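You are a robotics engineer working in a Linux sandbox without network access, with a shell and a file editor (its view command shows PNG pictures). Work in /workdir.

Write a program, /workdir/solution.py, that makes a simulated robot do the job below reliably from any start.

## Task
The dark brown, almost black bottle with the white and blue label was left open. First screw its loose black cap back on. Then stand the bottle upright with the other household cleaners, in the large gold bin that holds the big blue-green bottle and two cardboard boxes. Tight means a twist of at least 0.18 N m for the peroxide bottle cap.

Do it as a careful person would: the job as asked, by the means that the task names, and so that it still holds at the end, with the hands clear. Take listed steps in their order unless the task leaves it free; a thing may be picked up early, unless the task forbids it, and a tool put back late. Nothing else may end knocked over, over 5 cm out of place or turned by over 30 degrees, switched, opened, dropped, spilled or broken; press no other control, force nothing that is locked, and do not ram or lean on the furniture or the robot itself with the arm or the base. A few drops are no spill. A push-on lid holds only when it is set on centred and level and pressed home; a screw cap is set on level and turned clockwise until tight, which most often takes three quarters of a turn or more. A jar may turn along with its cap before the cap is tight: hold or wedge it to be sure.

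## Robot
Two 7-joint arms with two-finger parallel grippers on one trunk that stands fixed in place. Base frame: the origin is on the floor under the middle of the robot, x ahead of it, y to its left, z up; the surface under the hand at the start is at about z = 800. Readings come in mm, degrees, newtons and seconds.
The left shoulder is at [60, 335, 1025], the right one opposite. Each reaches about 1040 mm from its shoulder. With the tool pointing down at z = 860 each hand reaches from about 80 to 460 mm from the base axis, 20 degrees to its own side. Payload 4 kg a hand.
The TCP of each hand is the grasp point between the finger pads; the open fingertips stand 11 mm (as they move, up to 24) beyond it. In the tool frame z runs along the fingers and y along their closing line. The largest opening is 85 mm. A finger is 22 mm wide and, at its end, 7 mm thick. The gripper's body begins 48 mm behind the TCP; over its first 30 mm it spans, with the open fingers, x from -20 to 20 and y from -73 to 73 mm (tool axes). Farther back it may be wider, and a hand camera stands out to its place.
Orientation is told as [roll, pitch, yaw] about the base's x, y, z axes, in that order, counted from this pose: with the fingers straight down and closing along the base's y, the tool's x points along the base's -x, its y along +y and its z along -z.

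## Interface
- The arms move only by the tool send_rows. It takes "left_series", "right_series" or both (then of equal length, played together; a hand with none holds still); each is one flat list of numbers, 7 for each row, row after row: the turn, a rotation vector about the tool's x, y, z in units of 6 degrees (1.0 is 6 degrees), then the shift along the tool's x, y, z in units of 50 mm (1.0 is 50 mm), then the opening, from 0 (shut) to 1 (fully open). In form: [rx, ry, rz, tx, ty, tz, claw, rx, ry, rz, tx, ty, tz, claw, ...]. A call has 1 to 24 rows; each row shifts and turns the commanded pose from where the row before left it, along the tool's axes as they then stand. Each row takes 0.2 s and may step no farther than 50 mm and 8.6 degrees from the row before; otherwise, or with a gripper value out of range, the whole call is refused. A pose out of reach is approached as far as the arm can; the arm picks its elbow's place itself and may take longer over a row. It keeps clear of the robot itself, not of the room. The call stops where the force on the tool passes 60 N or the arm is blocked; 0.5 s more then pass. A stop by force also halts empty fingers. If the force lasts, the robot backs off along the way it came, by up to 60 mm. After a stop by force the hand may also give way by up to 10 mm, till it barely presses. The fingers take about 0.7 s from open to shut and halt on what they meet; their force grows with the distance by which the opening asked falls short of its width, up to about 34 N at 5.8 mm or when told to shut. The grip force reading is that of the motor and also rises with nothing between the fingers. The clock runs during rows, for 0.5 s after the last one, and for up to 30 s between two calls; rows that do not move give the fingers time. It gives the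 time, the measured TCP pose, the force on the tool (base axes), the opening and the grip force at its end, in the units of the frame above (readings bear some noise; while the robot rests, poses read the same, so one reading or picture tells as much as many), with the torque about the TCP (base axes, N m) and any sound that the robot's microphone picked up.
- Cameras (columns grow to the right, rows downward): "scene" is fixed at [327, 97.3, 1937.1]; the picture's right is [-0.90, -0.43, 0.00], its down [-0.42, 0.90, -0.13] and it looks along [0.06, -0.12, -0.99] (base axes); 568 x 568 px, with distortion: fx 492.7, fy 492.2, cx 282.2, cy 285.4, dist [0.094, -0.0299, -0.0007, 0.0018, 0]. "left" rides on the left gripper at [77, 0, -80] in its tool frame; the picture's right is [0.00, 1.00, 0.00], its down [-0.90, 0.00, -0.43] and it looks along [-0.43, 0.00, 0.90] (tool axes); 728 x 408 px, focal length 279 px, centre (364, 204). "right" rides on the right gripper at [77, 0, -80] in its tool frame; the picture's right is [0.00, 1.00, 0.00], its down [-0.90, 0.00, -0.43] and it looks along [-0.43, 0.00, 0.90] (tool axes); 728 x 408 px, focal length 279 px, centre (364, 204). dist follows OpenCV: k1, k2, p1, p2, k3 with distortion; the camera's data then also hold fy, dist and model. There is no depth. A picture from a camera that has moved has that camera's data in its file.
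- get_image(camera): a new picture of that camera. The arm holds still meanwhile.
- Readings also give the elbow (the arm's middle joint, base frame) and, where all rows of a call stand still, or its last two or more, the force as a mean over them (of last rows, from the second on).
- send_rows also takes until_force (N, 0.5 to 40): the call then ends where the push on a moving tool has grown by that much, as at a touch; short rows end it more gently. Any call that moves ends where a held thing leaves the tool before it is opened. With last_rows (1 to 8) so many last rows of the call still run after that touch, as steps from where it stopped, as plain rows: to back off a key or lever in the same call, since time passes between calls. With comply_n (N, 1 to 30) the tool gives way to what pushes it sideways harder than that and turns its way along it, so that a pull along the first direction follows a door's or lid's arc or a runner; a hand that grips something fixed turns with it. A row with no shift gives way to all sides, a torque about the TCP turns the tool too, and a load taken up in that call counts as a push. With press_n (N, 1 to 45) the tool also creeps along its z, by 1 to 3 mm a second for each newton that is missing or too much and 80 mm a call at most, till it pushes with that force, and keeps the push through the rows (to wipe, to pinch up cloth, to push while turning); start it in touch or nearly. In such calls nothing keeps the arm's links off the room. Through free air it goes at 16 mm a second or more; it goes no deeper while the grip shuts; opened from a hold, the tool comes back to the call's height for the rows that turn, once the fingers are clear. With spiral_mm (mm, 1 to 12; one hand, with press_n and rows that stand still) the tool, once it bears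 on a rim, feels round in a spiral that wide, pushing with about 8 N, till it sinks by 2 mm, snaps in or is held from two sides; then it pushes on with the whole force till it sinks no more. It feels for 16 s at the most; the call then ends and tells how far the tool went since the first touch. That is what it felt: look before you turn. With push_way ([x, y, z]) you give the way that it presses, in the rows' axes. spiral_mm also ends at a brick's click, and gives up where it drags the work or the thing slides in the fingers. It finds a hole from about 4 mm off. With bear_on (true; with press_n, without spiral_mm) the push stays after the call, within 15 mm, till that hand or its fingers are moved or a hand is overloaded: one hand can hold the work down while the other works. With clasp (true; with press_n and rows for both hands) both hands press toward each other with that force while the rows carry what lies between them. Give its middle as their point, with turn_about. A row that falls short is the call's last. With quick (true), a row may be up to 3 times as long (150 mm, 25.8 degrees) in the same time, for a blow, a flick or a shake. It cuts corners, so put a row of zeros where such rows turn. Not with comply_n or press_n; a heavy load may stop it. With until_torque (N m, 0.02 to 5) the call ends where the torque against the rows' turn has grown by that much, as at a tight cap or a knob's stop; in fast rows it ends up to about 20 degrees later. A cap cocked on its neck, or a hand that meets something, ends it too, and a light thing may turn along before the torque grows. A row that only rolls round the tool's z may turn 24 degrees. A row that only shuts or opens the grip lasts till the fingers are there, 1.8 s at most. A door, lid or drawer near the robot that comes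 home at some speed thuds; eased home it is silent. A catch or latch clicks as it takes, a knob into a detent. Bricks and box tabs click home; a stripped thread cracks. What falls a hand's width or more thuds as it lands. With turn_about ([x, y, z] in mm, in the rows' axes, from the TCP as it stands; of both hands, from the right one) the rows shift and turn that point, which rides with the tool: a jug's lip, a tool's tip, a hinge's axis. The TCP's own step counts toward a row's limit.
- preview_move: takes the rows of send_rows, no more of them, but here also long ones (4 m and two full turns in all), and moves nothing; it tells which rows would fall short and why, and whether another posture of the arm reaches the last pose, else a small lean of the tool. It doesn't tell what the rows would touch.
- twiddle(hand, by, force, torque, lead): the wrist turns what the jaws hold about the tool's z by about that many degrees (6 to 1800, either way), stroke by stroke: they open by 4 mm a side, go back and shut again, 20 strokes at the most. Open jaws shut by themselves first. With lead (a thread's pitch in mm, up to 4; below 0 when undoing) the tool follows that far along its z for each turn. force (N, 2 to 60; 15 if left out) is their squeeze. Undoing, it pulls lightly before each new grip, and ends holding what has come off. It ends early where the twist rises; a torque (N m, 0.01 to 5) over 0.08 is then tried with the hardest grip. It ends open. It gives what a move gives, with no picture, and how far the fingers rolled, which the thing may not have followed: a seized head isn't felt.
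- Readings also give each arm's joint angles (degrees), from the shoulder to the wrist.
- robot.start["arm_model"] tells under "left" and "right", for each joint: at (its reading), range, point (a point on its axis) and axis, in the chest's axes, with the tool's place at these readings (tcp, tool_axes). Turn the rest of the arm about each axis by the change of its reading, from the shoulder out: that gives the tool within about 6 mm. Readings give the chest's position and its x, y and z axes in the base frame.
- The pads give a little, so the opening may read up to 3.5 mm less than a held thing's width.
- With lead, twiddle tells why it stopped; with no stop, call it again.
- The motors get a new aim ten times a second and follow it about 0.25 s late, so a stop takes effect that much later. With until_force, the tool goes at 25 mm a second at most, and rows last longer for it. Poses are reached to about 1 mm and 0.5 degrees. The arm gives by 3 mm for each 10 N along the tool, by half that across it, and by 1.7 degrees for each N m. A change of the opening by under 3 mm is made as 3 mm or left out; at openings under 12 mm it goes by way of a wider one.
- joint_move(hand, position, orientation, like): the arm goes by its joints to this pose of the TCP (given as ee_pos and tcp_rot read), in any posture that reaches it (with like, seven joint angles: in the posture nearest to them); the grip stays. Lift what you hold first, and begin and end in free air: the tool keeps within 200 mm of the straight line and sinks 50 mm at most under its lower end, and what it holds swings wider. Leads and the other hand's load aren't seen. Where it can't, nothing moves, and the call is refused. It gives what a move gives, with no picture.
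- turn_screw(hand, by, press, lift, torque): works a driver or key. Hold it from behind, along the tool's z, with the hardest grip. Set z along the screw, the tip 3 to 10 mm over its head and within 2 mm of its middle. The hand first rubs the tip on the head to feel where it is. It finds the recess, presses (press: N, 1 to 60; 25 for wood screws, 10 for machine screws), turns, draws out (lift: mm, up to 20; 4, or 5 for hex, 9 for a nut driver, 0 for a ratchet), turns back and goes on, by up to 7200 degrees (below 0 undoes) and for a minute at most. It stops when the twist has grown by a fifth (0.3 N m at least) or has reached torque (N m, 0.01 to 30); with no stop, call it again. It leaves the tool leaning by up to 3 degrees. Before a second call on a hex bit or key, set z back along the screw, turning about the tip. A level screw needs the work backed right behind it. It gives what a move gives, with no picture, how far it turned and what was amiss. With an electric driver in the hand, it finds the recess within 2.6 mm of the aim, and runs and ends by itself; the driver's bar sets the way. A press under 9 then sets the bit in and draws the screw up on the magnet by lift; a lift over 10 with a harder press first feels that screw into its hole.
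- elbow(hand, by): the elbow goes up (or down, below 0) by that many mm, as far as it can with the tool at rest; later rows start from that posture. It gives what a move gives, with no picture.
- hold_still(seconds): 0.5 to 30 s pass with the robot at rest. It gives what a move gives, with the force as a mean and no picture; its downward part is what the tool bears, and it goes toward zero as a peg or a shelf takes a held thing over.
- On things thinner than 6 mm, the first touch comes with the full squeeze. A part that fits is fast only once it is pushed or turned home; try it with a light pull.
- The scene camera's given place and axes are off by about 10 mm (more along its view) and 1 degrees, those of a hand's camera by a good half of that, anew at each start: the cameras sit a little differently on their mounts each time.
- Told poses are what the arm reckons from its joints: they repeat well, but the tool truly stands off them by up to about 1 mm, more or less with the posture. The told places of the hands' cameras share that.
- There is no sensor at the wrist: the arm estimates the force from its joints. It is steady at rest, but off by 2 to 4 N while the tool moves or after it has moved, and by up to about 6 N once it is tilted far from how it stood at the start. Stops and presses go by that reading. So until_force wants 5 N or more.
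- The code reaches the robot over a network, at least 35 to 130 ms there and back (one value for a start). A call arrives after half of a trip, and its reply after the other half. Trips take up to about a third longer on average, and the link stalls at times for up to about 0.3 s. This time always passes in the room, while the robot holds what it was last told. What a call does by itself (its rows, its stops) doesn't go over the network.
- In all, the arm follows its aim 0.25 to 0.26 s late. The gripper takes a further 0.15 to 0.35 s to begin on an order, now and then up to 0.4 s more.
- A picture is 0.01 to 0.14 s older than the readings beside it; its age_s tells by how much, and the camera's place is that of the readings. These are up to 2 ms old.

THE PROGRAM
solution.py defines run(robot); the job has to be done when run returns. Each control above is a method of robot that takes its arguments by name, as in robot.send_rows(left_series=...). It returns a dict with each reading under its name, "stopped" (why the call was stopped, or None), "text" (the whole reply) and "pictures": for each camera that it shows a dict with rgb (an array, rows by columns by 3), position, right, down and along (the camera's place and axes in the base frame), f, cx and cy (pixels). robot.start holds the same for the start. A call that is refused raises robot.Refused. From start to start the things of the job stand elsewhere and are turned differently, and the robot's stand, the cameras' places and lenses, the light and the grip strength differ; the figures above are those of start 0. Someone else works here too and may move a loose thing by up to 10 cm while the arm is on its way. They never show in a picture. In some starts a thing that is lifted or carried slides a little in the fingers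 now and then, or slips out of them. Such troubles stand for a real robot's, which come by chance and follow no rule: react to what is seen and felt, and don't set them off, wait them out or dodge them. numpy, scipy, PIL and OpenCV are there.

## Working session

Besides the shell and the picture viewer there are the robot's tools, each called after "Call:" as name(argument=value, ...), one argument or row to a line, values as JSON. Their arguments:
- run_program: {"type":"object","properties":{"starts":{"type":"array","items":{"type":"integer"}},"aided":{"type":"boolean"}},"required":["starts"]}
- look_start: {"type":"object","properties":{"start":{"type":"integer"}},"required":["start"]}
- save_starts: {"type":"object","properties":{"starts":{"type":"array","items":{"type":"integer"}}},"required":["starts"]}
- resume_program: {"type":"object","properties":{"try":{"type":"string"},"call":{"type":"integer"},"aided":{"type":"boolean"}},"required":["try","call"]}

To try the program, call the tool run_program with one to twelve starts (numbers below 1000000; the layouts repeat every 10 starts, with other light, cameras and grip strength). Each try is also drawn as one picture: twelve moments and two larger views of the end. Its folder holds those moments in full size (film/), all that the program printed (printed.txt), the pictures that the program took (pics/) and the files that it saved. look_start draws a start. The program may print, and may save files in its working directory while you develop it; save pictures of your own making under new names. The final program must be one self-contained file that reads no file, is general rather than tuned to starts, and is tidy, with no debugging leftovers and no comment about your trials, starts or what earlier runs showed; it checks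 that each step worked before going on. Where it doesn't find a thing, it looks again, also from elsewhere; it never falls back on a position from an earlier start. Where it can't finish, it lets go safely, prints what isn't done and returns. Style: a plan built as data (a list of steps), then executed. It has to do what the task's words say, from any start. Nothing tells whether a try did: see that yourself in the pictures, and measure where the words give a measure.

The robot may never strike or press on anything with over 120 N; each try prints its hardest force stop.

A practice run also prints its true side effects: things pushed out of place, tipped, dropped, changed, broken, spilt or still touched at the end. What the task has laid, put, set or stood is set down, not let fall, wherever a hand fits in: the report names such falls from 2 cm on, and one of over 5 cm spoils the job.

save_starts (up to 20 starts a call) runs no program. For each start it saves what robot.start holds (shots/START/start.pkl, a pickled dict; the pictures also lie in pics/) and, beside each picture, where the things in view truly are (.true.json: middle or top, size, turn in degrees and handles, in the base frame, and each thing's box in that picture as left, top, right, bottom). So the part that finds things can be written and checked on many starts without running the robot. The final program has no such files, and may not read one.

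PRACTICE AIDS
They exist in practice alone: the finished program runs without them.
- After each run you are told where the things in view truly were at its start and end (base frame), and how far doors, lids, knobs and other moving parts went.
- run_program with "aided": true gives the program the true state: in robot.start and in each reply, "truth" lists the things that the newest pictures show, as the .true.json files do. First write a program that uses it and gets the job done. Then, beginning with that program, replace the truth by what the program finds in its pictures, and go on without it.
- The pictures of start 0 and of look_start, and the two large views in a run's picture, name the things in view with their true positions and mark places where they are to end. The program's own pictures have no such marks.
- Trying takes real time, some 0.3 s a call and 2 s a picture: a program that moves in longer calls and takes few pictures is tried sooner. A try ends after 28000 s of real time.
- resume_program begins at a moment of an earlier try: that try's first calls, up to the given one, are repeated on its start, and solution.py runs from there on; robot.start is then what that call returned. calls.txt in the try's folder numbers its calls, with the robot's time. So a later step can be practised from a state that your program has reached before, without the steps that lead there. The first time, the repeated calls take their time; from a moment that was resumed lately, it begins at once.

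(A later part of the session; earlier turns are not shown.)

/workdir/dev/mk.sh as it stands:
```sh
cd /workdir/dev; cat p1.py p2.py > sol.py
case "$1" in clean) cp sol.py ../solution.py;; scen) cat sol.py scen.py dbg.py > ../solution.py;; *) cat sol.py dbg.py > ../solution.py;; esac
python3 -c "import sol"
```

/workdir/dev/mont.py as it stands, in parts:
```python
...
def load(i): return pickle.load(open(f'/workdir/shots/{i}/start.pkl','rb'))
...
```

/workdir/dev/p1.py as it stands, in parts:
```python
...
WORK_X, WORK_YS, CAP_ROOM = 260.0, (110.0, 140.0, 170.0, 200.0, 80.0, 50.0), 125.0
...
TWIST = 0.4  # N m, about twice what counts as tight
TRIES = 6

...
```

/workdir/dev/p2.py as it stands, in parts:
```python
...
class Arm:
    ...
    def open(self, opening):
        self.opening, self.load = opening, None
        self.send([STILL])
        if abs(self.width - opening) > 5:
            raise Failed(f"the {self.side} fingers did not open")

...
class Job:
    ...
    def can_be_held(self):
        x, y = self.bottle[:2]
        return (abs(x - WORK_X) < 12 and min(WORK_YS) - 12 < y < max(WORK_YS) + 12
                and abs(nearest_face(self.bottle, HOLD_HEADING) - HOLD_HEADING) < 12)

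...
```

```bash
cd /workdir && cat dev/p2.py
```

```text
# ---------------------------------------------------------------- moving

class Failed(Exception):
    """A step did not come out as it should."""


class Link:
    """The robot, with its newest readings."""

    def __init__(self, robot):
        self.robot, self.reply = robot, robot.start

    def call(self, control, **arguments):
        try:
            self.reply = {**self.reply, **getattr(self.robot, control)(**arguments)}
        except self.robot.Refused as refusal:
            raise Failed(f"{control} was refused: {refusal}") from refusal
        return self.reply


class Arm:
    """One arm, moved in straight, checked lines.

    The heading is not wrapped, so that a turn never winds the wrist the wrong way round.
    """

    def __init__(self, link, side):
        self.link, self.side = link, side
        self.opening = FULL_OPENING
        self.load = None
        self.take_bearings(0.0)

    def reading(self, name):
        return self.link.reply[f"{self.side}_{name}"]

    @property
    def place(self):
        return np.array(self.reading("ee_pos"), float)

    @property
    def width(self):
        return self.reading("gripper_width")

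    def take_bearings(self, about):
        """Take the measured pose as the aim, with the heading that lies about the given one."""
        self.aim, self.axes = self.place, from_angles(self.reading("tcp_rot"))
        self.heading = about + wrap(np.degrees(np.arctan2(-self.axes[0, 1], self.axes[1, 1])) - about)
        fingers = rotation(-Z * self.heading) @ self.axes @ Z
        self.tilt = np.degrees(np.arctan2(fingers[0], -fingers[2]))

    def command(self, control, **arguments):
        """Run a control that moves this arm; the result is why it was stopped, if it was."""
        wrist = self.reading("joint angles")[6]
        stopped = self.link.call(control, **arguments)["stopped"]
        self.take_bearings(self.heading + wrist - self.reading("joint angles")[6])
        return stopped or ""

    def send(self, rows, **options):
        """Send rows of a turn and a shift in the tool's axes, with the present opening."""
        for first in range(0, len(rows), 24):
            series = [float(value) for turn, shift in rows[first:first + 24]
                      for value in (*turn / 6, *shift / 50, self.opening / FULL_OPENING)]
            stopped = self.command("send_rows", **{f"{self.side}_series": series}, **options)
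            if stopped:
                return stopped
        return ""

    def move(self, place, heading=None, tilt=None, step=30.0, feel=None):
        """Go straight to a pose. With feel (N), a touch ends the move, and the result tells of it."""
        place = np.asarray(place, float)
        start = np.array([self.heading, self.tilt])
        end = np.array([self.heading if heading is None else heading, self.tilt if tilt is None else tilt])
        shift, askew = place - self.aim, rotation_vector(tool(*start).T @ self.axes)
        turn = np.linalg.norm(end - start) + np.linalg.norm(askew)
        count = int(max(np.linalg.norm(shift) / step, turn / 8)) + 1
        rows, axes = [], self.axes
        for share in np.arange(1, count + 1) / count:
            following = tool(*start + share * (end - start)) @ rotation(askew * (1 - share))
            rows.append((rotation_vector(axes.T @ following), axes.T @ shift / count))
            axes = following
        stopped = self.send(rows, **({"until_force": feel} if feel else {}))
        self.check_load()
        if feel and "as much as was asked" in stopped:
            return True
        if stopped:
            raise Failed(f"the {self.side} hand was stopped: {stopped}")
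        off = rotation_vector(self.axes.T @ axes)
        if np.linalg.norm(self.place - place) > 6 or np.linalg.norm(off) > 3:
            raise Failed(f"the {self.side} hand fell short of {place.round()}")
        self.aim, self.axes = (self.aim + place) / 2, self.axes @ rotation(off / 2)
        self.heading, self.tilt = end
        return False

    def approach(self, place, **pose):
        """Go slowly to a pose near things, where nothing should be touched."""
        if self.move(place, step=10, feel=10, **pose):
            raise Failed(f"the {self.side} hand met something on its way")

    def settle(self, place):
        """Work off what is left of the way to a place."""
        for _ in range(3):
            if apart(self.place, place) > 0.35:
                self.move(place)

    def rise(self, height):
        if self.place[2] < height - 3:
            self.move(at(self.aim, height), step=20)

    def swing(self, place, heading, tilt, posture):
        """Go to a pose by the joints, in the posture nearest to the given one."""
        stopped = self.link.call("joint_move", hand=self.side, position=list(place),
                                 orientation=[0.0, -tilt, heading], like=list(posture))["stopped"]
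        self.take_bearings(heading)
        if stopped or np.linalg.norm(self.place - place) > 10:
            raise Failed(f"the {self.side} arm did not get to {place}: {stopped}")

    def open(self, opening):
        self.opening, self.load = opening, None
        self.send([STILL])
        if abs(self.width - opening) > 5:
            raise Failed(f"the {self.side} fingers did not open")

    def grip(self, *widths):
        """Shut the fingers on a thing that has one of these widths."""
        self.opening = 0.0
        self.send([STILL])
        if not any(-3.5 < self.width - width < 2.5 for width in widths):
            raise Failed(f"the {self.side} fingers shut at {self.width:.0f} mm, not on the thing")
        self.load = self.width

    def check_load(self):
        if self.load and self.width < self.load - 4:
            self.load = None
            raise Failed(f"the thing slipped out of the {self.side} fingers")


def way_clearance(start, end, thing):
    """The least level distance of a thing from a straight way."""
    way = (end - start)[:2]
    share = np.clip((thing - start)[:2] @ way / max(way @ way, 1e-9), 0, 1)
    return apart(start[:2] + share * way, thing)


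def way_round(start, goal, thing, clearance):
    """The corners of a short way over the counter that keeps its distance from a thing."""
    leaving = min(clearance, apart(start, thing) - 1)
    corners = [start] + [np.array([x, y]) for x in range(210, 400, 20) for y in range(-240, 320, 20)]
    for corner in sorted(corners, key=lambda c: round(apart(start, c) + apart(c, goal), 3)):
        if (way_clearance(start[:2], corner[:2], thing[:2]) >= leaving
                and way_clearance(corner[:2], goal[:2], thing[:2]) >= clearance):
            return [goal] if corner is start else [corner, goal]
    raise Failed("there is no way round the cap")


def hand_clearance(place, heading, bottle):
    """How far a hand that reaches down to the counter here stays from the bottle and the bins."""
    corners = (at(place, 0) + HAND_FOOTPRINT @ tool(heading).T)[:, :2]
    from_bottle = -cv2.pointPolygonTest(corners.astype(np.float32), (float(bottle[0]), float(bottle[1])), True)
    return min(from_bottle - BODY_REACH, STRIP_X[1] - corners[:, 0].max())


def nearest_face(bottle, heading):
    """Of the headings square to the bottle's faces, the one nearest to the given."""
    return heading + wrap(bottle[3] - heading, 90)


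# ---------------------------------------------------------------- the job

class Job:
    """What is known of the things so far, and the steps that the plan is made of."""

    def __init__(self, robot):
        self.link = Link(robot)
        self.left, self.right = Arm(self.link, "left"), Arm(self.link, "right")
        self.mount = np.zeros(6)
        self.bottle = self.cap = self.spot = self.carried = None
        self.reached = set()

    @property
    def bottle_shape(self):
        return CLOSED_BOTTLE if "cap on" in self.reached else OPEN_BOTTLE

    @property
    def spread(self):
        return STANDING if "camera known" in self.reached else ABOUT_STANDING

    # Looking

    def look(self):
        self.link.call("hold_still", seconds=0.5)
        reply = self.link.call("get_image", camera="left")
        return View(reply, self.mount, slack=0 if "camera known" in self.reached else 9)

    def find(self, shape):
        """Look over the counter from one place after another till the thing is seen."""
        for place, heading, tilt in LOOKOUTS:
            self.left.move(place, heading, tilt)
            view = self.look()
            if shape is CAP:
                view.in_the_way.append(placed(ROUGH_BOTTLE, self.bottle))
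            found = search(view, shape, self.spread)
            if found.support >= shape.enough:
                return found.pose
        raise Failed(f"the {shape.name} is not to be seen")

    def best_fit(self, view, shape, pose):
        """A thing in this picture: most likely where it was, else anywhere."""
        found = fit([view], shape, pose, self.spread)
        if found.support >= CLEAR_SUPPORT:
            return found
        return best_of([found, search(view, shape, self.spread)])

    def follow(self, view, shape, pose):
        found = self.best_fit(view, shape, pose)
        if found.support < min(shape.enough, CLEAR_SUPPORT):
            raise Failed(f"the {shape.name} is no longer where it was")
        return found.pose

    def hover(self, shape, pose, height, heading, tilt=0.0):
        """Bring the hand over a thing, after it if it has moved, and tell where the thing is."""
        for _ in range(4):
            self.left.move(at(pose, height), heading, tilt)
            before, pose = pose, self.follow(self.look(), shape, pose)
            if apart(before, pose) < 12:
                return pose
        raise Failed(f"the {shape.name} does not stay in its place")

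    def confirm(self, shape, pose):
        """Look once more from close by; the thing must not have moved."""
        now = self.follow(self.look(), shape, pose)
        if apart(now, pose) > 8:
            raise Failed(f"the {shape.name} has moved")
        return now

    def held_cap(self, view):
        """Where the cap's foot is in the fingers, as a pose; it then counts as in the view's way."""
        found = fit([view], RAISED_CAP, np.r_[view.tcp - Z * (CAP_GRIP - 3), 0, 0, 0], (5, 5, 6, 0, 0, 0),
                    reaches=(14,) + COARSE_TO_FINE)
        view.in_the_way.append(placed(LID, found.pose))
        return found

    def bottle_has_slid(self):
        """Whether the closed bottle is seen to hang lower in the fingers than it was gripped."""
        view, yaw = self.look(), self.bottle[3]
        foot = view.tcp + X * 3 - Z * CLOSED_GRIP
        found = best_of(fit([view], HANGING_BOTTLE, np.r_[foot - Z * slide, yaw, 0, 0], (3, 3, 8, 4, 0, 0),
                            least_visible=0.15) for slide in (0, 12))
        return found.support > 0.7 and view.tcp[2] - found.pose[2] > CLOSED_GRIP + 6

    # Steps

    def get_ready(self):
        self.right.swing(*RIGHT_READY)
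        self.left.rise(LEFT_READY[0][2])
        self.left.swing(*LEFT_READY)
        self.left.open(FULL_OPENING)

    def find_bottle(self):
        self.bottle = self.find(self.bottle_shape)

    def calibrate(self):
        """Learn how the camera sits on its mount, from pictures of the bottle taken all round."""
        views, poses = [], [self.bottle]
        for offset, heading in CALIBRATION_VIEWS:
            self.left.move(at(self.bottle, COUNTER) + offset, heading, 0)
            views.append(self.look())
            poses.append(self.best_fit(views[-1], OPEN_BOTTLE, poses[-1]).pose)
            if apart(poses[-1], self.bottle) > 35:
                raise Failed("the bottle has moved")
        terms = np.vstack([np.c_[X, Y, -view.axes] for view in views])
        seen = np.concatenate([pose[:3] - Z * COUNTER for pose in poses[1:]])
        x, y, *shift = np.linalg.lstsq(terms, seen, rcond=None)[0]
        for view in views:
            view.mount = np.r_[shift, 0, 0, 0]
        found = best_of(fit(views, OPEN_BOTTLE, [x, y, COUNTER, yaw, 0, 0], STANDING, MOUNT_SPREAD)
                        for yaw in (poses[1][3], poses[1][3] + 90, poses[-1][3]))
        if found.support < OPEN_BOTTLE.enough:
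            raise Failed("the pictures of the bottle do not agree")
        self.bottle, self.mount = found.pose, found.mount

    def find_cap(self):
        self.cap = self.find(CAP)

    def can_be_held(self):
        x, y = self.bottle[:2]
        return (abs(x - WORK_X) < 12 and min(WORK_YS) - 12 < y < max(WORK_YS) + 12
                and abs(nearest_face(self.bottle, HOLD_HEADING) - HOLD_HEADING) < 12)

    def well_placed(self):
        """Whether the bottle stands where the hands have room for the next step."""
        if "cap tight" in self.reached:
            return self.bottle[0] > WORK_X - 15
        return self.can_be_held() and ("cap on" in self.reached or abs(self.bottle[1] - self.cap[1]) > CAP_ROOM - 10)

    def cap_heading(self):
        """The heading with which the hand reaches the cap best, and the room that it then has."""
        heading = max(range(0, 181, 10),
                      key=lambda h: min(hand_clearance(self.cap, h, self.bottle), 30) - abs(h - 90) / 50)
        return heading, hand_clearance(self.cap, heading, self.bottle)

    def set_down(self, height, leeway):
        """Lower the left hand's load till it stands, which it should at about this height, and let go."""
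        left = self.left
        for _ in range(3):
            if not left.move(at(left.aim, height - 15), step=4, feel=6):
                break
            if left.place[2] < height + leeway:
                left.open(CLEAR_OPENING)
                self.carried = None
                return
        raise Failed("the thing did not come to stand where it should")

    def bring_bottle(self):
        """Take the bottle by its neck to where the right hand can hold it, with a face to that hand."""
        left = self.left
        if self.well_placed():
            return
        cap = FAR_AWAY if "cap on" in self.reached else self.cap
        goal = np.array([WORK_X, max(WORK_YS, key=lambda y: min(abs(y - cap[1]), CAP_ROOM))])
        left.open(CLEAR_OPENING)
        self.bottle = self.hover(self.bottle_shape, self.bottle, HOVER, 90)
        left.move(at(self.bottle, COUNTER + NECK_TOP + 38), step=20)
        self.bottle = self.confirm(self.bottle_shape, self.bottle)
        height = COUNTER + NECK_GRIP
        left.approach(at(self.bottle, height))
        self.carried = "bottle"
        left.grip(self.bottle_shape.width)
        left.move(at(self.bottle, height + LOW_LIFT), step=10)
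        heading = left.heading + HOLD_HEADING - nearest_face(self.bottle, HOLD_HEADING)
        for corner in way_round(self.bottle, goal, cap, BODY_REACH + CAP_RADIUS + 12):
            left.move(at(corner, height + LOW_LIFT), heading if corner is goal else None, step=15)
        self.set_down(height, LOW_LIFT - 3)
        left.rise(HOVER)
        yaw = self.bottle[3] + heading - 90
        self.bottle = self.follow(self.look(), self.bottle_shape, np.r_[goal, COUNTER, yaw, 0, 0])
        if not self.can_be_held():
            raise Failed("the bottle does not stand where it was put")

    def lift_cap(self, heading, tilt):
        """Grip the cap that lies below the hand, and lift it just off the counter."""
        left = self.left
        short = at(tool(heading, tilt) @ Z, 0) * (CAP_GRIP - CAP_HEIGHT / 2)
        left.move(at(self.cap, HOVER) - short, heading, tilt)
        left.move(at(left.aim, COUNTER + 180), step=20)
        left.approach(at(left.aim, COUNTER + 70))
        self.cap = self.confirm(CAP, self.cap)
        left.approach(at(self.cap, COUNTER + CAP_GRIP + tilt / 12) - short)
        self.carried = "cap"
        left.grip(CAP.width)
        left.move(left.aim + Z * LOW_LIFT, step=10)

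    def bring_cap(self):
        """Bring a cap that lies close to the bins forward, with the hand leaning away from them."""
        left = self.left
        if self.cap[0] < STRIP_X[1] - 62:
            return
        left.open(CLEAR_OPENING)
        self.cap = self.hover(CAP, self.cap, HOVER, 0)
        self.lift_cap(0, 20)
        left.move(left.aim - X * 60, step=15)
        self.set_down(COUNTER + CAP_GRIP, 12)
        left.rise(HOVER)
        self.cap = self.follow(self.look(), CAP, self.cap - np.r_[X * 60, 0, 0, 0])

    def take_cap(self):
        left = self.left
        left.open(CLEAR_OPENING)
        self.cap = self.hover(CAP, self.cap, HOVER, self.cap_heading()[0])
        heading, room = self.cap_heading()
        if room < 5:
            raise Failed("there is no room for the hand at the cap")
        self.lift_cap(heading, 0)
        view = self.look()
        cap = self.held_cap(view)
        if cap.support < 0.6 or apart(cap.pose, view.tcp) > 5 or view.tcp[2] - cap.pose[2] > CAP_GRIP + 5:
            raise Failed("the cap does not sit well in the fingers")
        left.rise(HOVER)

    def bottle_below(self):
        """A picture from over the bottle, with the cap in the fingers, if it is there, masked."""
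        view = self.look()
        if self.left.load:
            self.held_cap(view)
        return view

    def hold_bottle(self):
        """Take the bottle's body in the right hand, from the side."""
        left, right = self.left, self.right
        left.move(at(self.bottle, HOVER), SEAT_HEADING, 0)
        for back, up in ((130, 100), (90, 0), (20, 0)):
            self.bottle = self.follow(self.bottle_below(), self.bottle_shape, self.bottle)
            if not self.can_be_held():
                raise Failed("the bottle is not where the right hand can hold it")
            heading = nearest_face(self.bottle, HOLD_HEADING)
            place = at(self.bottle, COUNTER + HOLD_HEIGHT + up) - rotation(Z * heading) @ X * back
            if back > 50:
                right.move(place, heading, HOLD_TILT, step=25)
            else:
                right.approach(place, heading=heading)
        right.grip(2 * BODY_HALF[0], 2 * BODY_HALF[1])
        self.bottle[3] += heading - nearest_face(self.bottle, heading)

    def seat_cap(self):
        """Set the cap level on the neck, and feel for the neck if the cap lands on its rim."""
        left = self.left
        for _ in range(3):
            views = []
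            for heading in (SEAT_HEADING + 80, SEAT_HEADING):
                left.move(at(self.bottle, HOVER), heading, 0)
                views.append(self.look())
                cap = self.held_cap(views[-1])
            bottle = fit(views, OPEN_BOTTLE, self.bottle, (5, 5, 0, 4, 0, 0), reaches=COARSE_TO_FINE[1:])
            if cap.support < 0.6 or bottle.support < 0.35:
                raise Failed("the cap and the neck are not seen well enough")
            self.bottle = bottle.pose
            hanging = cap.pose[:3] - views[-1].tcp
            on_rim = at(self.bottle, COUNTER + NECK_TOP) - hanging
            left.move(on_rim + Z * 8, step=15)
            left.settle(on_rim + Z * 8)
            if not left.move(on_rim - Z * 20, step=3, feel=6):
                raise Failed("the cap did not meet the neck")
            if left.place[2] > on_rim[2] - 5:
                left.send([STILL] * 3, press_n=10, spiral_mm=4)
                left.check_load()
            if left.place[2] < on_rim[2] - 5 and apart(left.place, on_rim) < 5:
                left.open(CLEAR_OPENING)
                self.carried = None
                return
            left.rise(HOVER)
        raise Failed("the cap does not go onto the neck")

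    def turn_cap(self, way):
        """Grip the cap on the neck and turn it on (1) or off (-1); the result is why that ended."""
        left = self.left
        left.open(CLEAR_OPENING)
        left.move(at(self.bottle, left.aim[2]))
        left.approach(at(self.bottle, COUNTER + CAP_SEATED_AT + 22))
        left.grip(CAP.width)
        left.load = None
        return left.command("twiddle", hand="left", by=way * 900, force=20, lead=way * PITCH,
                            torque=TWIST if way > 0 else 2 * TWIST)

    def screw_cap(self):
        """Turn the cap till the wrist feels the twist, and see that it has gone down its thread."""
        left = self.left
        stopped = self.turn_cap(1)
        left.open(CLEAR_OPENING)
        left.rise(HOVER - 25)
        views = []
        for heading in (SEAT_HEADING, SEAT_HEADING + 70):
            left.move(at(self.bottle, HOVER - 25), heading, 0)
            views.append(self.look())
        cap = fit(views, RAISED_CAP, np.r_[at(self.bottle, COUNTER + CAP_SEATED_AT), 0, 0, 0], (2, 2, 6, 0, 0, 0))
        if cap.pose[2] > COUNTER + CAP_TIGHT_AT + 2.5:
            self.turn_cap(-1)
            left.grip(CAP.width)
            self.reached.discard("cap on")
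            self.carried = "cap"
            raise Failed("the cap did not go down its thread and was taken off again")
        if "rose to the torque" not in stopped:
            raise Failed(f"the twist did not rise to {TWIST} N m")

    def release_bottle(self):
        """Draw the right hand back the way it came, and out of the way."""
        right = self.right
        if right.place[2] < COUNTER + HOLD_HEIGHT + 90:
            back = rotation(Z * right.heading) @ -X
            right.open(FULL_OPENING)
            right.move(at(right.aim, max(right.aim[2], COUNTER + HOLD_HEIGHT + 5)) + back * 70, step=15)
            right.move(right.aim + back * 50 + Z * 120)
        right.move(*RIGHT_READY[:3])

    def find_spot(self):
        """Find the cleaners' bin, and a bare place on its floor before the blue-green bottle."""
        left = self.left
        left.open(FULL_OPENING)
        left.rise(CARRY)
        for y in BIN_LOOKOUT_YS:
            left.move([BIN_LOOKOUT_X, y, CARRY], CARRY_HEADING, CARRY_TILT)
            marker = blue_green_bottle(self.look())
            if marker is None:
                continue
            for aside in (60, 20, 100, -40):
                left.move([marker[0] - 175, marker[1] + aside, CARRY - 30], CARRY_HEADING, CARRY_TILT + 3)
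                view = self.look()
                front = bin_front(view, marker)
                if front is None:
                    continue
                best = front + [SPOT_DEPTH, (marker[1] - front[1]) / 2, 0]
                for shift in (0, 10, -10, 20, -20, 30, -30):
                    spot = best + Y * shift
                    if abs(spot[1] - front[1]) < BIN_WIDTH / 2 - 60 and bare_floor(view, spot, BODY_REACH + 8):
                        self.spot = spot
                        return
        raise Failed("no free place is seen in the cleaners' bin")

    def take_bottle(self):
        """Take the closed bottle by its cap, with the hand leaning as it must to reach into the bin."""
        left = self.left
        left.open(CLEAR_OPENING)
        left.move(at(self.bottle, max(left.aim[2], HOVER)), CARRY_HEADING, 0)
        self.bottle = self.hover(CLOSED_BOTTLE, self.bottle, HOVER, CARRY_HEADING)
        if not self.well_placed():
            raise Failed("the bottle stands too near the robot")
        heading = CARRY_HEADING + np.clip(nearest_face(self.bottle, 90) - 90, -30, 30)
        fingers = tool(heading, CARRY_TILT) @ Z
        height = COUNTER + CLOSED_GRIP
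        left.move(at(self.bottle, height) - fingers * 60, heading, CARRY_TILT, step=20)
        self.bottle = self.confirm(CLOSED_BOTTLE, self.bottle)
        left.approach(at(self.bottle, height) - at(fingers, 0) * 5)
        self.carried = "bottle"
        left.grip(CLOSED_BOTTLE.width)
        left.move(left.aim + Z * LOW_LIFT, step=10)
        if self.bottle_has_slid():
            raise Failed("the bottle has slid down in the fingers")
        left.rise(CARRY)

    def carry_bottle(self):
        """Over the front bins and the rim, then down inside the bin."""
        left, above = self.left, self.spot - X * 3
        for place in ([STRIP_X[1], above[1], CARRY], at(above - X * 42, CARRY)):
            left.move(place, CARRY_HEADING, step=25)
        left.move(at(above - X * 10, CARRY - 70), step=15)
        left.approach(at(above, BIN_FLOOR + CLOSED_GRIP + 30))

    def stand_bottle(self):
        left = self.left
        self.set_down(BIN_FLOOR + CLOSED_GRIP, 22)
        self.reached.add("bottle in bin")
        left.move(left.aim - left.axes @ Z * 40 + Z * 20, step=15)

    def check_bottle(self):
        """See from above that the bottle stands upright on the bin's floor."""
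        self.left.open(FULL_OPENING)
        for offset in ([-45, 0, 290], [-45, 25, 330], [-70, 0, 260]):
            self.left.move(self.spot + offset, CARRY_HEADING, CARRY_TILT)
            view = self.look()
            found = best_of(fit([view], CLOSED_BOTTLE, np.r_[self.spot, yaw, 0, 0]) for yaw in CLOSED_BOTTLE.yaws)
            if found.support >= CLOSED_BOTTLE.enough and apart(found.pose, self.spot) < 30:
                return
        raise Failed("the bottle is not seen standing in the bin")

    def leave_bin(self):
        """Bring the left hand back over the counter, if it is beyond it."""
        left = self.left
        if left.place[0] > STRIP_X[1] + 10:
            if left.place[2] < CARRY - 75:
                left.move(at(left.aim - X * 10, CARRY - 70), step=15)
            left.move(at(left.aim - X * 35, CARRY), step=20)
            left.move([STRIP_X[1], left.aim[1], CARRY])

    def put_cap_back(self):
        left = self.left
        if apart(left.place, self.bottle) < CAP_ROOM - 30:
            left.rise(HOVER)
            self.release_bottle()
            side = 1 if self.bottle[1] < 0 else -1
            left.move([300, self.bottle[1] + side * (CAP_ROOM + 60), HOVER], 90 if side < 0 else 0)
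        if left.place[2] > COUNTER + CAP_GRIP + 35:
            left.move(at(left.aim, COUNTER + CAP_GRIP + 30), step=20)
        self.set_down(COUNTER + CAP_GRIP, 15)

    def put_bottle_back(self):
        left = self.left
        if left.place[2] > HOVER or left.place[0] > STRIP_X[1]:
            self.leave_bin()
            left.move(at(self.bottle, left.aim[2]))
            left.move(at(self.bottle, COUNTER + NECK_GRIP + 35), step=15)
        self.set_down(COUNTER + CLOSED_GRIP, 24)

    def unload(self):
        """Set down what the left hand still carries."""
        left = self.left
        if self.carried == "cap" and left.load:
            self.put_cap_back()
        elif self.carried == "bottle" and left.load:
            self.put_bottle_back()
        elif self.carried == "bottle" and self.spot is not None and apart(left.place, self.spot) < 60:
            self.reached.add("bottle in bin")
        self.carried = None

    def lift_hand(self):
        self.left.open(CLEAR_OPENING)
        self.left.rise(HOVER)


# A step is left out once its "unless" has been reached; when it works, it reaches its "result".
Step = namedtuple("Step", "name action unless result", defaults=[None, None])

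PLAN = [
    Step("get the arms ready", Job.get_ready, "bottle in bin"),
    Step("find the bottle", Job.find_bottle, "bottle in bin"),
    Step("calibrate the camera", Job.calibrate, "camera known", "camera known"),
    Step("find the cap", Job.find_cap, "cap on"),
    Step("bring the bottle within reach", Job.bring_bottle, "bottle in bin"),
    Step("bring the cap away from the bins", Job.bring_cap, "cap on"),
    Step("take the cap", Job.take_cap, "cap on"),
    Step("hold the bottle", Job.hold_bottle, "cap tight"),
    Step("set the cap on", Job.seat_cap, "cap on", "cap on"),
    Step("screw the cap tight", Job.screw_cap, "cap tight", "cap tight"),
    Step("let go of the bottle", Job.release_bottle),
    Step("find a place in the bin", Job.find_spot, "bottle in bin"),
    Step("take the closed bottle", Job.take_bottle, "bottle in bin"),
    Step("carry it to the bin", Job.carry_bottle, "bottle in bin"),
    Step("stand it in the bin", Job.stand_bottle, "bottle in bin"),
    Step("see that it stands", Job.check_bottle, "bottle stands", "bottle stands"),
    Step("take the hand away", Job.leave_bin),
]
RECOVERY = [
    Step("set down what is carried", Job.unload),
    Step("lift the left hand", Job.lift_hand),
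    Step("take the hand away", Job.leave_bin),
    Step("let go of the bottle", Job.release_bottle),
]
GOALS = {"cap tight": "the cap is not screwed tight", "bottle stands": "the bottle is not standing in the bin"}


def execute(plan, job):
    """Go through the steps; the result is the step that failed, if one did."""
    for step in plan:
        if step.unless in job.reached:
            continue
        try:
            step.action(job)
        except Failed as failure:
            print(f"Could not {step.name}: {failure}.")
            return step
        if step.result:
            job.reached.add(step.result)
    return None


def run(robot):
    job, failures = Job(robot), Counter()
    while failed := execute(PLAN, job):
        failures[failed.name] += 1
        stuck = all(execute(RECOVERY, job) for _ in range(3))
        if stuck or failures[failed.name] >= TRIES:
            break
    missing = [text for goal, text in GOALS.items() if goal not in job.reached]
    print("Not done: " + "; ".join(missing) + "." if missing else "Done: the closed bottle stands in the bin.")
```

```bash
cd /workdir && ls runs/016_start29 && cat runs/016_start29/printed.txt | head -80 && cat runs/016_start29/calls.txt | wc -l && cat dev/dbg.py && cat dev/lg.sh
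```

```text
calls.txt
film
film.png
log.txt
pics
printed.txt
shots.pkl
solution.py
Could not bring the bottle within reach: the thing slipped out of the left fingers.
Could not bring the bottle within reach: the thing slipped out of the left fingers.
Could not bring the bottle within reach: the thing slipped out of the left fingers.
Could not take the closed bottle: the thing slipped out of the left fingers.
Could not take the closed bottle: the thing slipped out of the left fingers.
Done: the closed bottle stands in the bin.
247


import pickle as _pk, sys as _sys, time as _time
_run=run
def run(robot):
    log=open('log.txt','w'); shots=[]
    def L(*a): print(*a,file=log,flush=True)
    def where():
        f=_sys._getframe(); out=[]
        while f:
            if isinstance(f.f_locals.get('self'),Job) : out.append(f.f_code.co_name); job=f.f_locals['self']
            f=f.f_back
        return (out[-1],job) if out else ('',None)
    class P:
        start=robot.start; Refused=robot.Refused; n=0
        def __getattr__(s,name):
            def f(**kw):
                rep=getattr(robot,name)(**kw); P.n+=1; w,job=where()
                h='right' if 'right_series' in kw or kw.get('hand')=='right' else 'left'
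                ex={k:v for k,v in kw.items() if 'series' not in k and k not in('hand','camera','like')}
                if name=='get_image':
                    shots.append(dict(cam=kw['camera'],tag=w,call=P.n,mount=job.mount.copy(),pic=rep['pictures'][kw['camera']],truth=rep.get('truth'),**{k:v for k,v in job.link.reply.items() if k.startswith(('left_','right_'))}))
                    L(P.n,w,'SHOT',len(shots)-1,[(x['name'][9:],x['centre'],x['yaw'],x['tilt']) for x in rep.get('truth') or [] if 'perox' in x['name']])
                elif name!='hold_still': L(P.n,w,name,h,ex or '',rep[h+'_ee_pos'],rep[h+'_tcp_rot'],'w',rep[h+'_gripper_width'],'F',rep[h+'_force'],'j7',rep[h+'_joint angles'][6],rep['stopped'] or '')
                for ln in rep['text'].split('\n'):
                    if any(k in ln for k in ('rolled','sound','heard','microphone','first touch')): L('     TEXT',ln)
                if name=='twiddle': L('     Mz',rep['left_moment'],rep['right_moment'])
                return rep
            return f
    g=globals(); depth=[0]
    def spy(n):
        fn=g[n]
        def f(*a,**k):
            depth[0]+=1; r=fn(*a,**k); depth[0]-=1
            if not depth[0]:
                if isinstance(r,Fit): L('    ',n,a[1].name,None if r.pose is None else r.pose.round(1).tolist(),round(r.support,2),r.mount.round(2).tolist() if len(a)>4 else '')
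                else: L('    ',n,np.round(r*1.0,1) if r is not None else None)
            return r
        g[n]=f
    for n in ('fit','search','blue_green_bottle','bin_front','bare_floor'): spy(n)
    g['print']=lambda *a,_p=print,**k: (_p(*a,**k),_p('>>>',*a,file=log,flush=True) if not k else 0)
    try: _run(P())
    finally: _pk.dump(shots,open('shots.pkl','wb'))
sed -E 's/send_rows //; s/the force on the tool changed by as much as was asked/TOUCH/; s/\.0([], ])/\1/g; s/, /,/g; s/ F \[[^]]*\]//; s/bottle cap/cap/g; s/stopped in row.*TOUCH.*/TOUCH/; s/ j7 [-0-9.]*//; s/,0,0\]/]/; s/\{.until_force.: ([0-9]+)\}/f\1/' /workdir/runs/$1/log.txt
```

View /workdir/runs/016_start29/film.png

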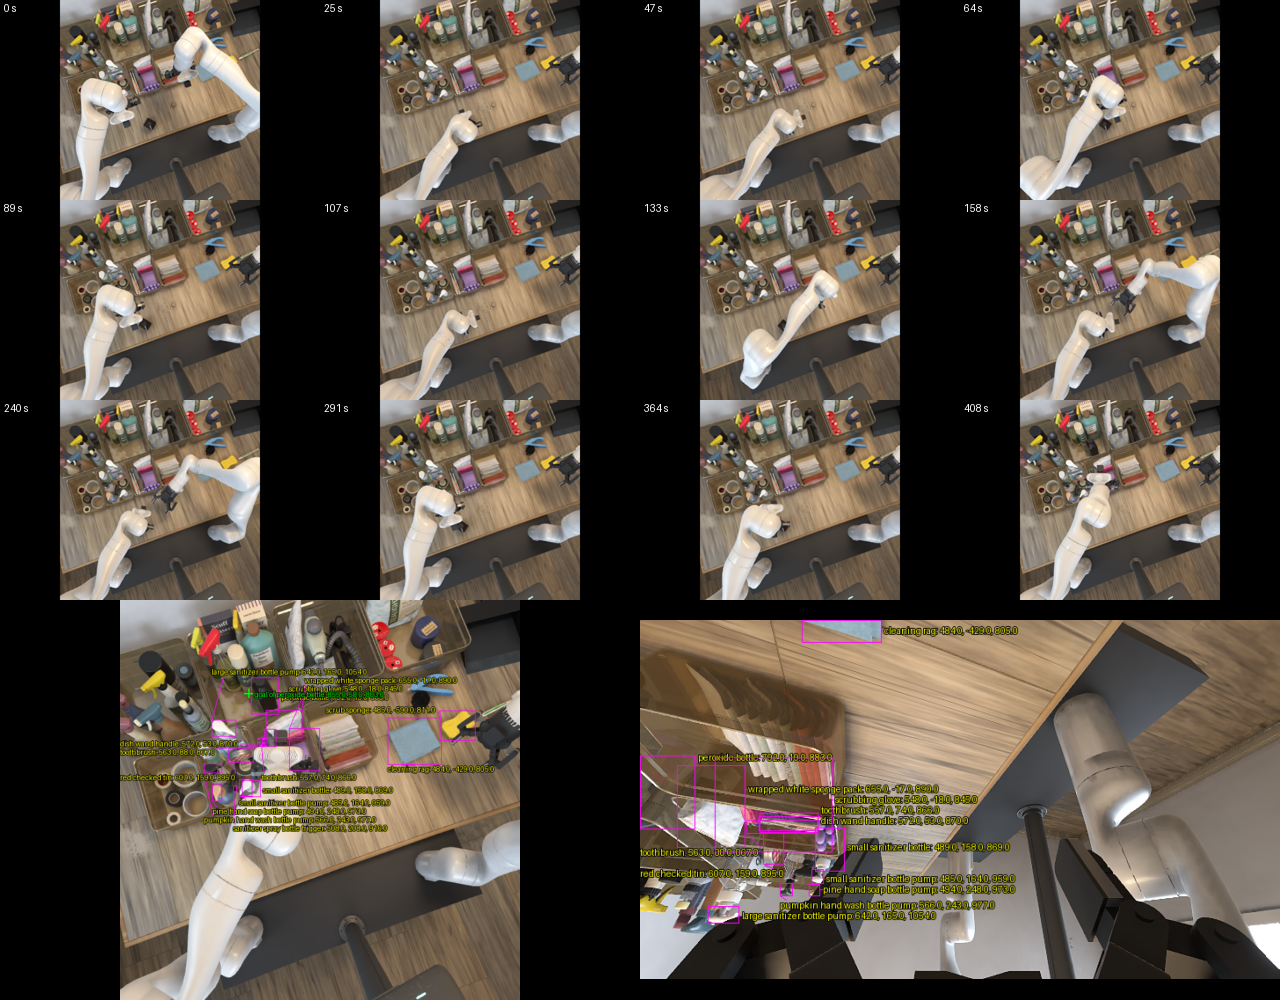

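```bash
cd /workdir && sh dev/lg.sh 016_start29 | grep -n -B7 -A3 -E '>>>' | cut -c1-200
```

```text
29-26 bring_bottle left  [255.7,72.4,997.5] [0.2,-0.1,89.8] w 52.4 
30-28 bring_bottle SHOT 7 []
31-     fit bottle [255.3,72.1,800,40.4] 0.82 
32-29 bring_bottle left f10 [255.3,72.4,968.5] [0.2,-0.1,89.8] w 52.4 
33-30 bring_bottle left  [255.5,72.5,969.1] [-0.2,0.1,89.8] w 24.3 
34-31 bring_bottle left  [255.2,71.5,986.7] [-0.1,0,89.8] w 24.3 
35-32 bring_bottle left  [260.1,110.4,987.2] [0.3,0.1,69.6] w 0 stopped in row 3 (left hand): the held thing left the tool; the commanded pose is now the measured one
36:>>> Could not bring the bottle within reach: the thing slipped out of the left fingers.
37-33 lift_hand left  [260,110.1,987.1] [0.3,0.1,69.6] w 51.7 
38-34 lift_hand left  [260.4,111.1,1038.1] [0.1,0.2,69.6] w 51.7 
39-35 release_bottle right  [330,-429.2,1100] [-0.1,-29.8,109.3] w 85.1 
--
53-     fit bottle [264,100.7,800,35.5] 0.85 
54-50 bring_bottle left  [263.9,100.8,997.6] [0,-0.1,89.6] w 52.4 
55-52 bring_bottle SHOT 11 []
56-     fit bottle [264,100.3,800,35.3] 0.84 
57-53 bring_bottle left f10 [264.1,99.7,968.6] [0,0,90.1] w 52.4 
58-54 bring_bottle left  [264,99.7,968.6] [0,0,90.1] w 24.9 
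59-55 bring_bottle left  [264.3,100.3,988.1] [0,0,90.1] w 18.8 
60:>>> Could not bring the bottle within reach: the thing slipped out of the left fingers.
61-56 lift_hand left  [264.2,100.2,987.9] [0,0,90.1] w 52.1 
62-57 lift_hand left  [264.6,100.9,1038] [-0.1,0.1,90.2] w 52.1 
63-58 release_bottle right  [330.4,-430.3,1100] [0.4,-30.1,110.2] w 85.1 
--
78-73 bring_bottle left  [264.5,101.4,998] [0.1,-0.3,89.7] w 52.1 
79-75 bring_bottle SHOT 15 []
80-     fit bottle [264,101,800,38.3] 0.82 
81-76 bring_bottle left f10 [264.3,100.8,969.5] [0.1,-0.2,89.7] w 52.1 
82-77 bring_bottle left  [264.3,101,969.2] [-0.2,-0.1,90.1] w 24.9 
83-78 bring_bottle left  [264,101.3,986.7] [-0.3,-0.1,90.1] w 24.9 
84-79 bring_bottle left  [260.3,109.9,986.6] [0.2,0.2,71.9] w 0 stopped in row 3 (left hand): the held thing left the tool; the commanded pose is now the measured one
85:>>> Could not bring the bottle within reach: the thing slipped out of the left fingers.
86-80 lift_hand left  [260.3,110,986.5] [0.3,0.2,71.9] w 52.1 
87-81 lift_hand left  [260.2,109.9,1038.8] [0,0.4,72] w 52.1 
88-82 release_bottle right  [330.4,-430.1,1099.8] [0.1,-29.9,110] w 85.1 
--
176-164 take_bottle left f10 [253.3,109.2,963.9] [-0.4,34.8,-170.9] w 52.4 
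177-165 take_bottle left  [253.3,109.2,964.1] [-0.1,35.2,-170.8] w 31.5 
178-166 take_bottle left  [253.2,108.8,982.7] [-0.1,35.2,-170.7] w 31.5 
179-168 take_bottle SHOT 32 []
180-     fit bottle [255.5,109.5,818.6,29.7] 0.98 
181-     fit bottle [255.5,109.5,818.5,29.7] 0.98 
182-169 take_bottle left  [252.8,109.6,1046.8] [0,35.2,-170.7] w 0 stopped in row 4 (left hand): the held thing left the tool; the commanded pose is now the measured one
183:>>> Could not take the closed bottle: the thing slipped out of the left fingers.
184-170 lift_hand left  [252.9,109.4,1046.7] [-0.1,35.2,-170.8] w 52.4 
185-171 release_bottle right  [330.5,-430.1,1098.9] [0,-30.2,110] w 85.1 
186-172 get_ready joint_move right {'position': [330,-430,1100],'orientation': [0,-30,110]} [330.4,-430.2,1099.8] [0,-30.1,110] w 85.1 
--
211-196 take_bottle left f10 [255.8,125.4,964.2] [0,34.8,-170.1] w 52.4 
212-197 take_bottle left  [255.7,125.2,964.5] [0,34.8,-170.1] w 31.5 
213-198 take_bottle left  [256,124.6,982.6] [0.1,34.8,-170] w 31.5 
214-200 take_bottle SHOT 38 []
215-     fit bottle [259.5,125.3,818,35.6] 1 
216-     fit bottle [259.5,125.3,818,35.7] 1 
217-201 take_bottle left  [255.6,125.3,1051.3] [0.1,34.8,-170.1] w 0 stopped in row 4 (left hand): the held thing left the tool; the commanded pose is now the measured one
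218:>>> Could not take the closed bottle: the thing slipped out of the left fingers.
219-202 lift_hand left  [255.8,125.4,1051.3] [0,34.8,-170.1] w 52.1 
220-203 release_bottle right  [329.7,-430.1,1100.3] [0,-30.2,110] w 85.1 
221-204 get_ready joint_move right {'position': [330,-430,1100],'orientation': [0,-30,110]} [329.8,-430.1,1100.3] [0,-30.2,110] w 85.1 
--
265-     fit bottle [792,18.5,803,88.8] 0.31 
266-     fit bottle [792.1,18.5,803,88.9] 0.3 
267-     fit bottle [791.7,18.5,803,108.3] 0.3 
268-     fit bottle [791.9,18.5,803,188.5] 1 
269-245 leave_bin left  [736.2,19,1126.2] [0.1,35,159.8] w 85.1 
270-246 leave_bin left  [701.9,18.9,1195.4] [0.1,35.2,160.3] w 85.1 
271-247 leave_bin left  [444.6,20,1194.6] [0,35.3,160.2] w 85.1 
272:>>> Done: the closed bottle stands in the bin.
```

```bash
cd /workdir && grep -E '^(29|30|31|32|53|54|55|76|77|78|79|9[5-9]|10[0-9]|16[4-9]|19[6-9]|20[01]|22[5-9]|23[0-9]|24[0-3]) ' runs/016_start29/log.txt | cut -c1-190; grep -n TEXT runs/016_start29/log.txt | cut -c1-250; head -40 runs/016_start29/calls.txt | cut -c1-160
```

```text
29 bring_bottle send_rows left {'until_force': 10} [255.3, 72.4, 968.5] [0.2, -0.1, 89.8] w 52.4 F [0.3, -0.1, -2.0] j7 32.6 
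30 bring_bottle send_rows left  [255.5, 72.5, 969.1] [-0.2, 0.1, 89.8] w 24.3 F [-0.5, 0.7, -2.8] j7 32.4 
31 bring_bottle send_rows left  [255.2, 71.5, 986.7] [-0.1, 0.0, 89.8] w 24.3 F [1.7, 0.3, -5.6] j7 33.1 
32 bring_bottle send_rows left  [260.1, 110.4, 987.2] [0.3, 0.1, 69.6] w 0.0 F [-0.4, -1.4, -1.6] j7 61.2 stopped in row 3 (left hand): the held thing left the tool; the commanded pose is no
53 bring_bottle send_rows left {'until_force': 10} [264.1, 99.7, 968.6] [0.0, 0.0, 90.1] w 52.4 F [0.3, 0.5, -3.2] j7 38.9 
54 bring_bottle send_rows left  [264.0, 99.7, 968.6] [0.0, 0.0, 90.1] w 24.9 F [0.0, 0.4, -3.3] j7 38.9 
55 bring_bottle send_rows left  [264.3, 100.3, 988.1] [0.0, 0.0, 90.1] w 18.8 F [0.5, 1.0, -2.3] j7 39.7 
76 bring_bottle send_rows left {'until_force': 10} [264.3, 100.8, 969.5] [0.1, -0.2, 89.7] w 52.1 F [1.2, -0.2, -1.0] j7 39.5 
77 bring_bottle send_rows left  [264.3, 101.0, 969.2] [-0.2, -0.1, 90.1] w 24.9 F [0.8, -1.2, -1.6] j7 38.9 
78 bring_bottle send_rows left  [264.0, 101.3, 986.7] [-0.3, -0.1, 90.1] w 24.9 F [-0.6, -1.4, -5.1] j7 39.6 
79 bring_bottle send_rows left  [260.3, 109.9, 986.6] [0.2, 0.2, 71.9] w 0.0 F [1.7, -0.2, -2.7] j7 59.6 stopped in row 3 (left hand): the held thing left the tool; the commanded pose is now
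96 take_cap SHOT 18 []
97 take_cap send_rows left  [330.6, -120.6, 1038.5] [-0.1, 0.0, 89.8] w 52.1 F [1.7, -0.2, -3.3] j7 27.8 
98 take_cap send_rows left  [330.5, -121.0, 979.7] [-0.1, -0.1, 89.8] w 52.1 F [0.8, 0.8, -3.2] j7 27.2 
99 take_cap send_rows left {'until_force': 10} [330.3, -121.0, 869.5] [-0.1, -0.1, 89.8] w 52.1 F [2.0, 1.2, -2.2] j7 26.6 
101 take_cap SHOT 19 []
102 take_cap send_rows left {'until_force': 10} [330.1, -120.8, 825.9] [-0.1, -0.1, 90.3] w 52.1 F [1.9, -1.1, -1.9] j7 25.7 
103 take_cap send_rows left  [329.7, -121.1, 826.4] [0.0, 0.3, 90.2] w 31.5 F [-0.4, -2.1, -4.5] j7 25.9 
104 take_cap send_rows left  [329.7, -120.8, 844.4] [0.0, 0.4, 90.2] w 31.5 F [1.9, 1.1, -4.1] j7 26.0 
106 take_cap SHOT 20 []
107 take_cap send_rows left  [330.1, -121.3, 1038.4] [0.0, 0.3, 90.2] w 31.5 F [-0.7, -0.3, -2.5] j7 27.3 
108 hold_bottle send_rows left  [257.2, 110.1, 1037.8] [0.0, 0.1, 79.8] w 31.5 F [1.1, -0.6, -2.0] j7 52.6 
164 take_bottle send_rows left {'until_force': 10} [253.3, 109.2, 963.9] [-0.4, 34.8, -170.9] w 52.4 F [1.5, 0.5, 0.2] j7 -128.7 
165 take_bottle send_rows left  [253.3, 109.2, 964.1] [-0.1, 35.2, -170.8] w 31.5 F [1.3, 0.0, -1.2] j7 -129.5 
166 take_bottle send_rows left  [253.2, 108.8, 982.7] [-0.1, 35.2, -170.7] w 31.5 F [1.5, -1.3, -7.4] j7 -123.8 
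168 take_bottle SHOT 32 []
169 take_bottle send_rows left  [252.8, 109.6, 1046.8] [0.0, 35.2, -170.7] w 0.0 F [2.0, -0.7, -3.5] j7 -106.4 stopped in row 4 (left hand): the held thing left the tool; the commanded pose 
196 take_bottle send_rows left {'until_force': 10} [255.8, 125.4, 964.2] [0.0, 34.8, -170.1] w 52.4 F [0.9, -1.4, -1.2] j7 -125.9 
197 take_bottle send_rows left  [255.7, 125.2, 964.5] [0.0, 34.8, -170.1] w 31.5 F [1.0, -1.6, -0.5] j7 -125.9 
198 take_bottle send_rows left  [256.0, 124.6, 982.6] [0.1, 34.8, -170.0] w 31.5 F [1.6, 1.9, -6.1] j7 -120.3 
200 take_bottle SHOT 38 []
201 take_bottle send_rows left  [255.6, 125.3, 1051.3] [0.1, 34.8, -170.1] w 0.0 F [1.0, -1.2, -3.3] j7 -103.5 stopped in row 4 (left hand): the held thing left the tool; the commanded pose 
225 take_bottle send_rows left  [226.2, 114.2, 1014.5] [0.4, 35.1, -169.7] w 52.1 F [0.9, 0.4, -2.1] j7 -119.0 
227 take_bottle SHOT 43 []
228 take_bottle send_rows left {'until_force': 10} [256.8, 119.1, 963.8] [0.3, 34.9, -169.8] w 52.1 F [0.0, 0.4, -2.4] j7 -126.4 
229 take_bottle send_rows left  [256.9, 119.2, 963.8] [0.2, 35.0, -169.8] w 31.2 F [0.5, 0.5, -2.9] j7 -126.4 
230 take_bottle send_rows left  [257.0, 119.3, 982.3] [-0.2, 35.0, -170.1] w 31.2 F [0.6, 0.4, -6.3] j7 -121.2 
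232 take_bottle SHOT 44 []
233 take_bottle send_rows left  [257.1, 119.2, 1195.3] [-0.1, 35.0, -170.0] w 31.2 F [1.0, 0.2, -5.3] j7 -85.6 
234 carry_bottle send_rows left  [445.2, 18.2, 1195.2] [0.0, 35.1, 160.2] w 31.2 F [0.0, 3.6, -1.8] j7 -34.4 
235 carry_bottle send_rows left  [745.3, 17.8, 1195.6] [0.1, 35.1, 160.3] w 31.2 F [0.3, 0.9, -3.9] j7 -6.2 
236 carry_bottle send_rows left  [778.1, 18.8, 1124.3] [0.1, 35.1, 159.7] w 31.2 F [2.8, 0.2, -5.7] j7 -5.0 
237 carry_bottle send_rows left {'until_force': 10} [788.4, 18.7, 996.1] [0.1, 35.1, 159.7] w 31.2 F [1.9, 1.8, -4.1] j7 -6.2 
238 stand_bottle send_rows left {'until_force': 6} [789.6, 19.0, 967.0] [0.1, 35.0, 160.2] w 31.2 F [2.6, 0.0, -3.7] j7 -7.2 stopped in row 12 (left hand): the force on the tool changed by a
239 stand_bottle send_rows left  [788.7, 19.3, 967.3] [0.1, 35.0, 160.2] w 52.1 F [2.7, 0.5, -3.0] j7 -7.2 
240 stand_bottle send_rows left  [767.3, 27.6, 1019.9] [-0.5, 35.0, 159.9] w 52.1 F [2.7, 0.7, -3.4] j7 -7.2 
241 check_bottle send_rows left  [766.9, 26.5, 1020.0] [-0.5, 35.0, 159.9] w 85.1 F [3.0, 2.1, -4.3] j7 -7.3 
242 check_bottle send_rows left  [746.5, 19.7, 1091.8] [0.1, 34.9, 159.8] w 85.1 F [0.9, 0.6, -3.6] j7 -7.3 
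146:     TEXT fingers rolled: 345.0
1 9.6 s joint_move
2 11.1 s joint_move
3 11.8 s send_rows
4 13.2 s send_rows
5 14.2 s hold_still
6 14.3 s get_image
7 16.2 s send_rows
8 17.2 s hold_still
9 17.3 s get_image
10 18.5 s send_rows
11 19.6 s hold_still
12 19.6 s get_image
13 24.8 s send_rows
14 25.9 s hold_still
15 25.9 s get_image
16 28.9 s send_rows
17 30.0 s hold_still
18 30.1 s get_image
19 33.3 s send_rows
20 34.4 s hold_still
21 34.5 s get_image
22 36.2 s send_rows
23 39.2 s send_rows
24 40.2 s hold_still
25 40.3 s get_image
26 41.5 s send_rows
27 42.6 s hold_still
28 42.6 s get_image
29 44.4 s send_rows
30 45.7 s send_rows
31 46.7 s send_rows
32 48.1 s send_rows
33 49.6 s send_rows
34 50.8 s send_rows
35 51.5 s send_rows
36 52.3 s joint_move
37 54.1 s send_rows
38 58.7 s joint_move
39 60.0 s send_rows
40 61.4 s send_rows
```

```bash
cd /workdir && for d in runs/01[0-6]_*; do n=$(grep -c 'slipped\|slid ' $d/printed.txt); [ "$n" != 0 ] && echo $d $n; done; python3 - <<'E'
import pickle,glob
for d in sorted(glob.glob('/workdir/runs/016_*')):
    s=pickle.load(open(d+'/shots.pkl','rb'))
    print(d[-11:],[(x['tag'][:9],x['left_gripper_width'],x['left_finger_force'],x['left_force'][2]) for x in s if x['left_finger_force']>5][:1],[(x['tag'][:9],x['left_gripper_width'],x['left_finger_force'],x['left_force'][2]) for x in s if x['left_finger_force']>5 and x['tag']=='take_bottle'])
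E
```

```text
runs/010_start0 1
runs/011_start0 1
runs/011_start4 5
runs/011_start5 2
runs/012_start18 1
runs/013_start0 1
runs/013_start1 1
runs/016_start29 5
016_start20 [('take_cap', 31.6, 27.8, -0.9)] [('take_bott', 31.1, 27.8, -2.7)]
016_start21 [('take_cap', 31.6, 36.0, 0.2)] [('take_bott', 31.2, 35.8, -2.2)]
016_start22 [('take_cap', 31.7, 27.9, -0.2)] [('take_bott', 31.7, 27.8, -0.7)]
016_start23 [('take_cap', 31.7, 37.5, -0.5)] [('take_bott', 31.4, 38.2, -3.1)]
016_start24 [('take_cap', 31.5, 38.3, -2.4)] [('take_bott', 31.2, 39.5, -2.5)]
016_start25 [('take_cap', 31.6, 23.2, -1.0)] [('take_bott', 31.6, 22.8, -3.9)]
016_start26 [('take_cap', 31.6, 39.9, 0.1)] [('take_bott', 31.3, 40.0, -2.9)]
016_start27 [('take_cap', 31.6, 41.4, 1.4)] [('take_bott', 31.2, 41.1, -1.5)]
016_start28 [('take_cap', 31.5, 41.1, -1.6)] [('take_bott', 31.2, 41.0, -5.4)]
016_start29 [('take_cap', 31.5, 42.9, -4.3)] [('take_bott', 31.5, 42.9, -7.4), ('take_bott', 31.5, 43.0, -6.1), ('take_bott', 31.2, 42.9, -6.5)]
```

```bash
cd /workdir/dev && python3 - <<'E'
p=open('p1.py').read()
p=p.replace("TRIES = 6","TRIES = 8")
open('p1.py','w').write(p)
q=open('p2.py').read()
old='''        return self.can_be_held() and ("cap on" in self.reached or abs(self.bottle[1] - self.cap[1]) > CAP_ROOM - 10)
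'''
new='''        clear_of_cap = "cap on" in self.reached or abs(self.bottle[1] - self.cap[1]) > CAP_ROOM - 10
        return clear_of_cap and self.can_be_held()
'''
assert old in q
q=q.replace(old,new)
open('p2.py','w').write(q)
E
sh mk.sh clean; cd ..; awk 'length>112{print FILENAME": "FNR": "length}' solution.py; python3 -m pyflakes solution.py 2>&1 | head; python3 - <<'E'
import ast,re
s=open('/workdir/solution.py').read()
t=ast.parse(s)
names=set()
for n in ast.walk(t):
    if isinstance(n,(ast.FunctionDef,ast.ClassDef)): names.add(n.name)
for n in t.body:
    if isinstance(n,ast.Assign):
        for x in ast.walk(n.targets[0]):
            if isinstance(x,ast.Name): names.add(x.id)
print([n for n in names if len(re.findall(r'\b'+n+r'\b',s))<2])
print(re.findall(r'(?<![.\w])open\(|pickle|truth',s))
E
wc -l solution.py; md5sum solution.py
```

```text
solution.py: 823: 114
solution.py: 908: 114
python3.13: No module named pyflakes
['run']
['open(']
1011 solution.py
411735d1edda87b57c9f957aa21f39f8  solution.py
```

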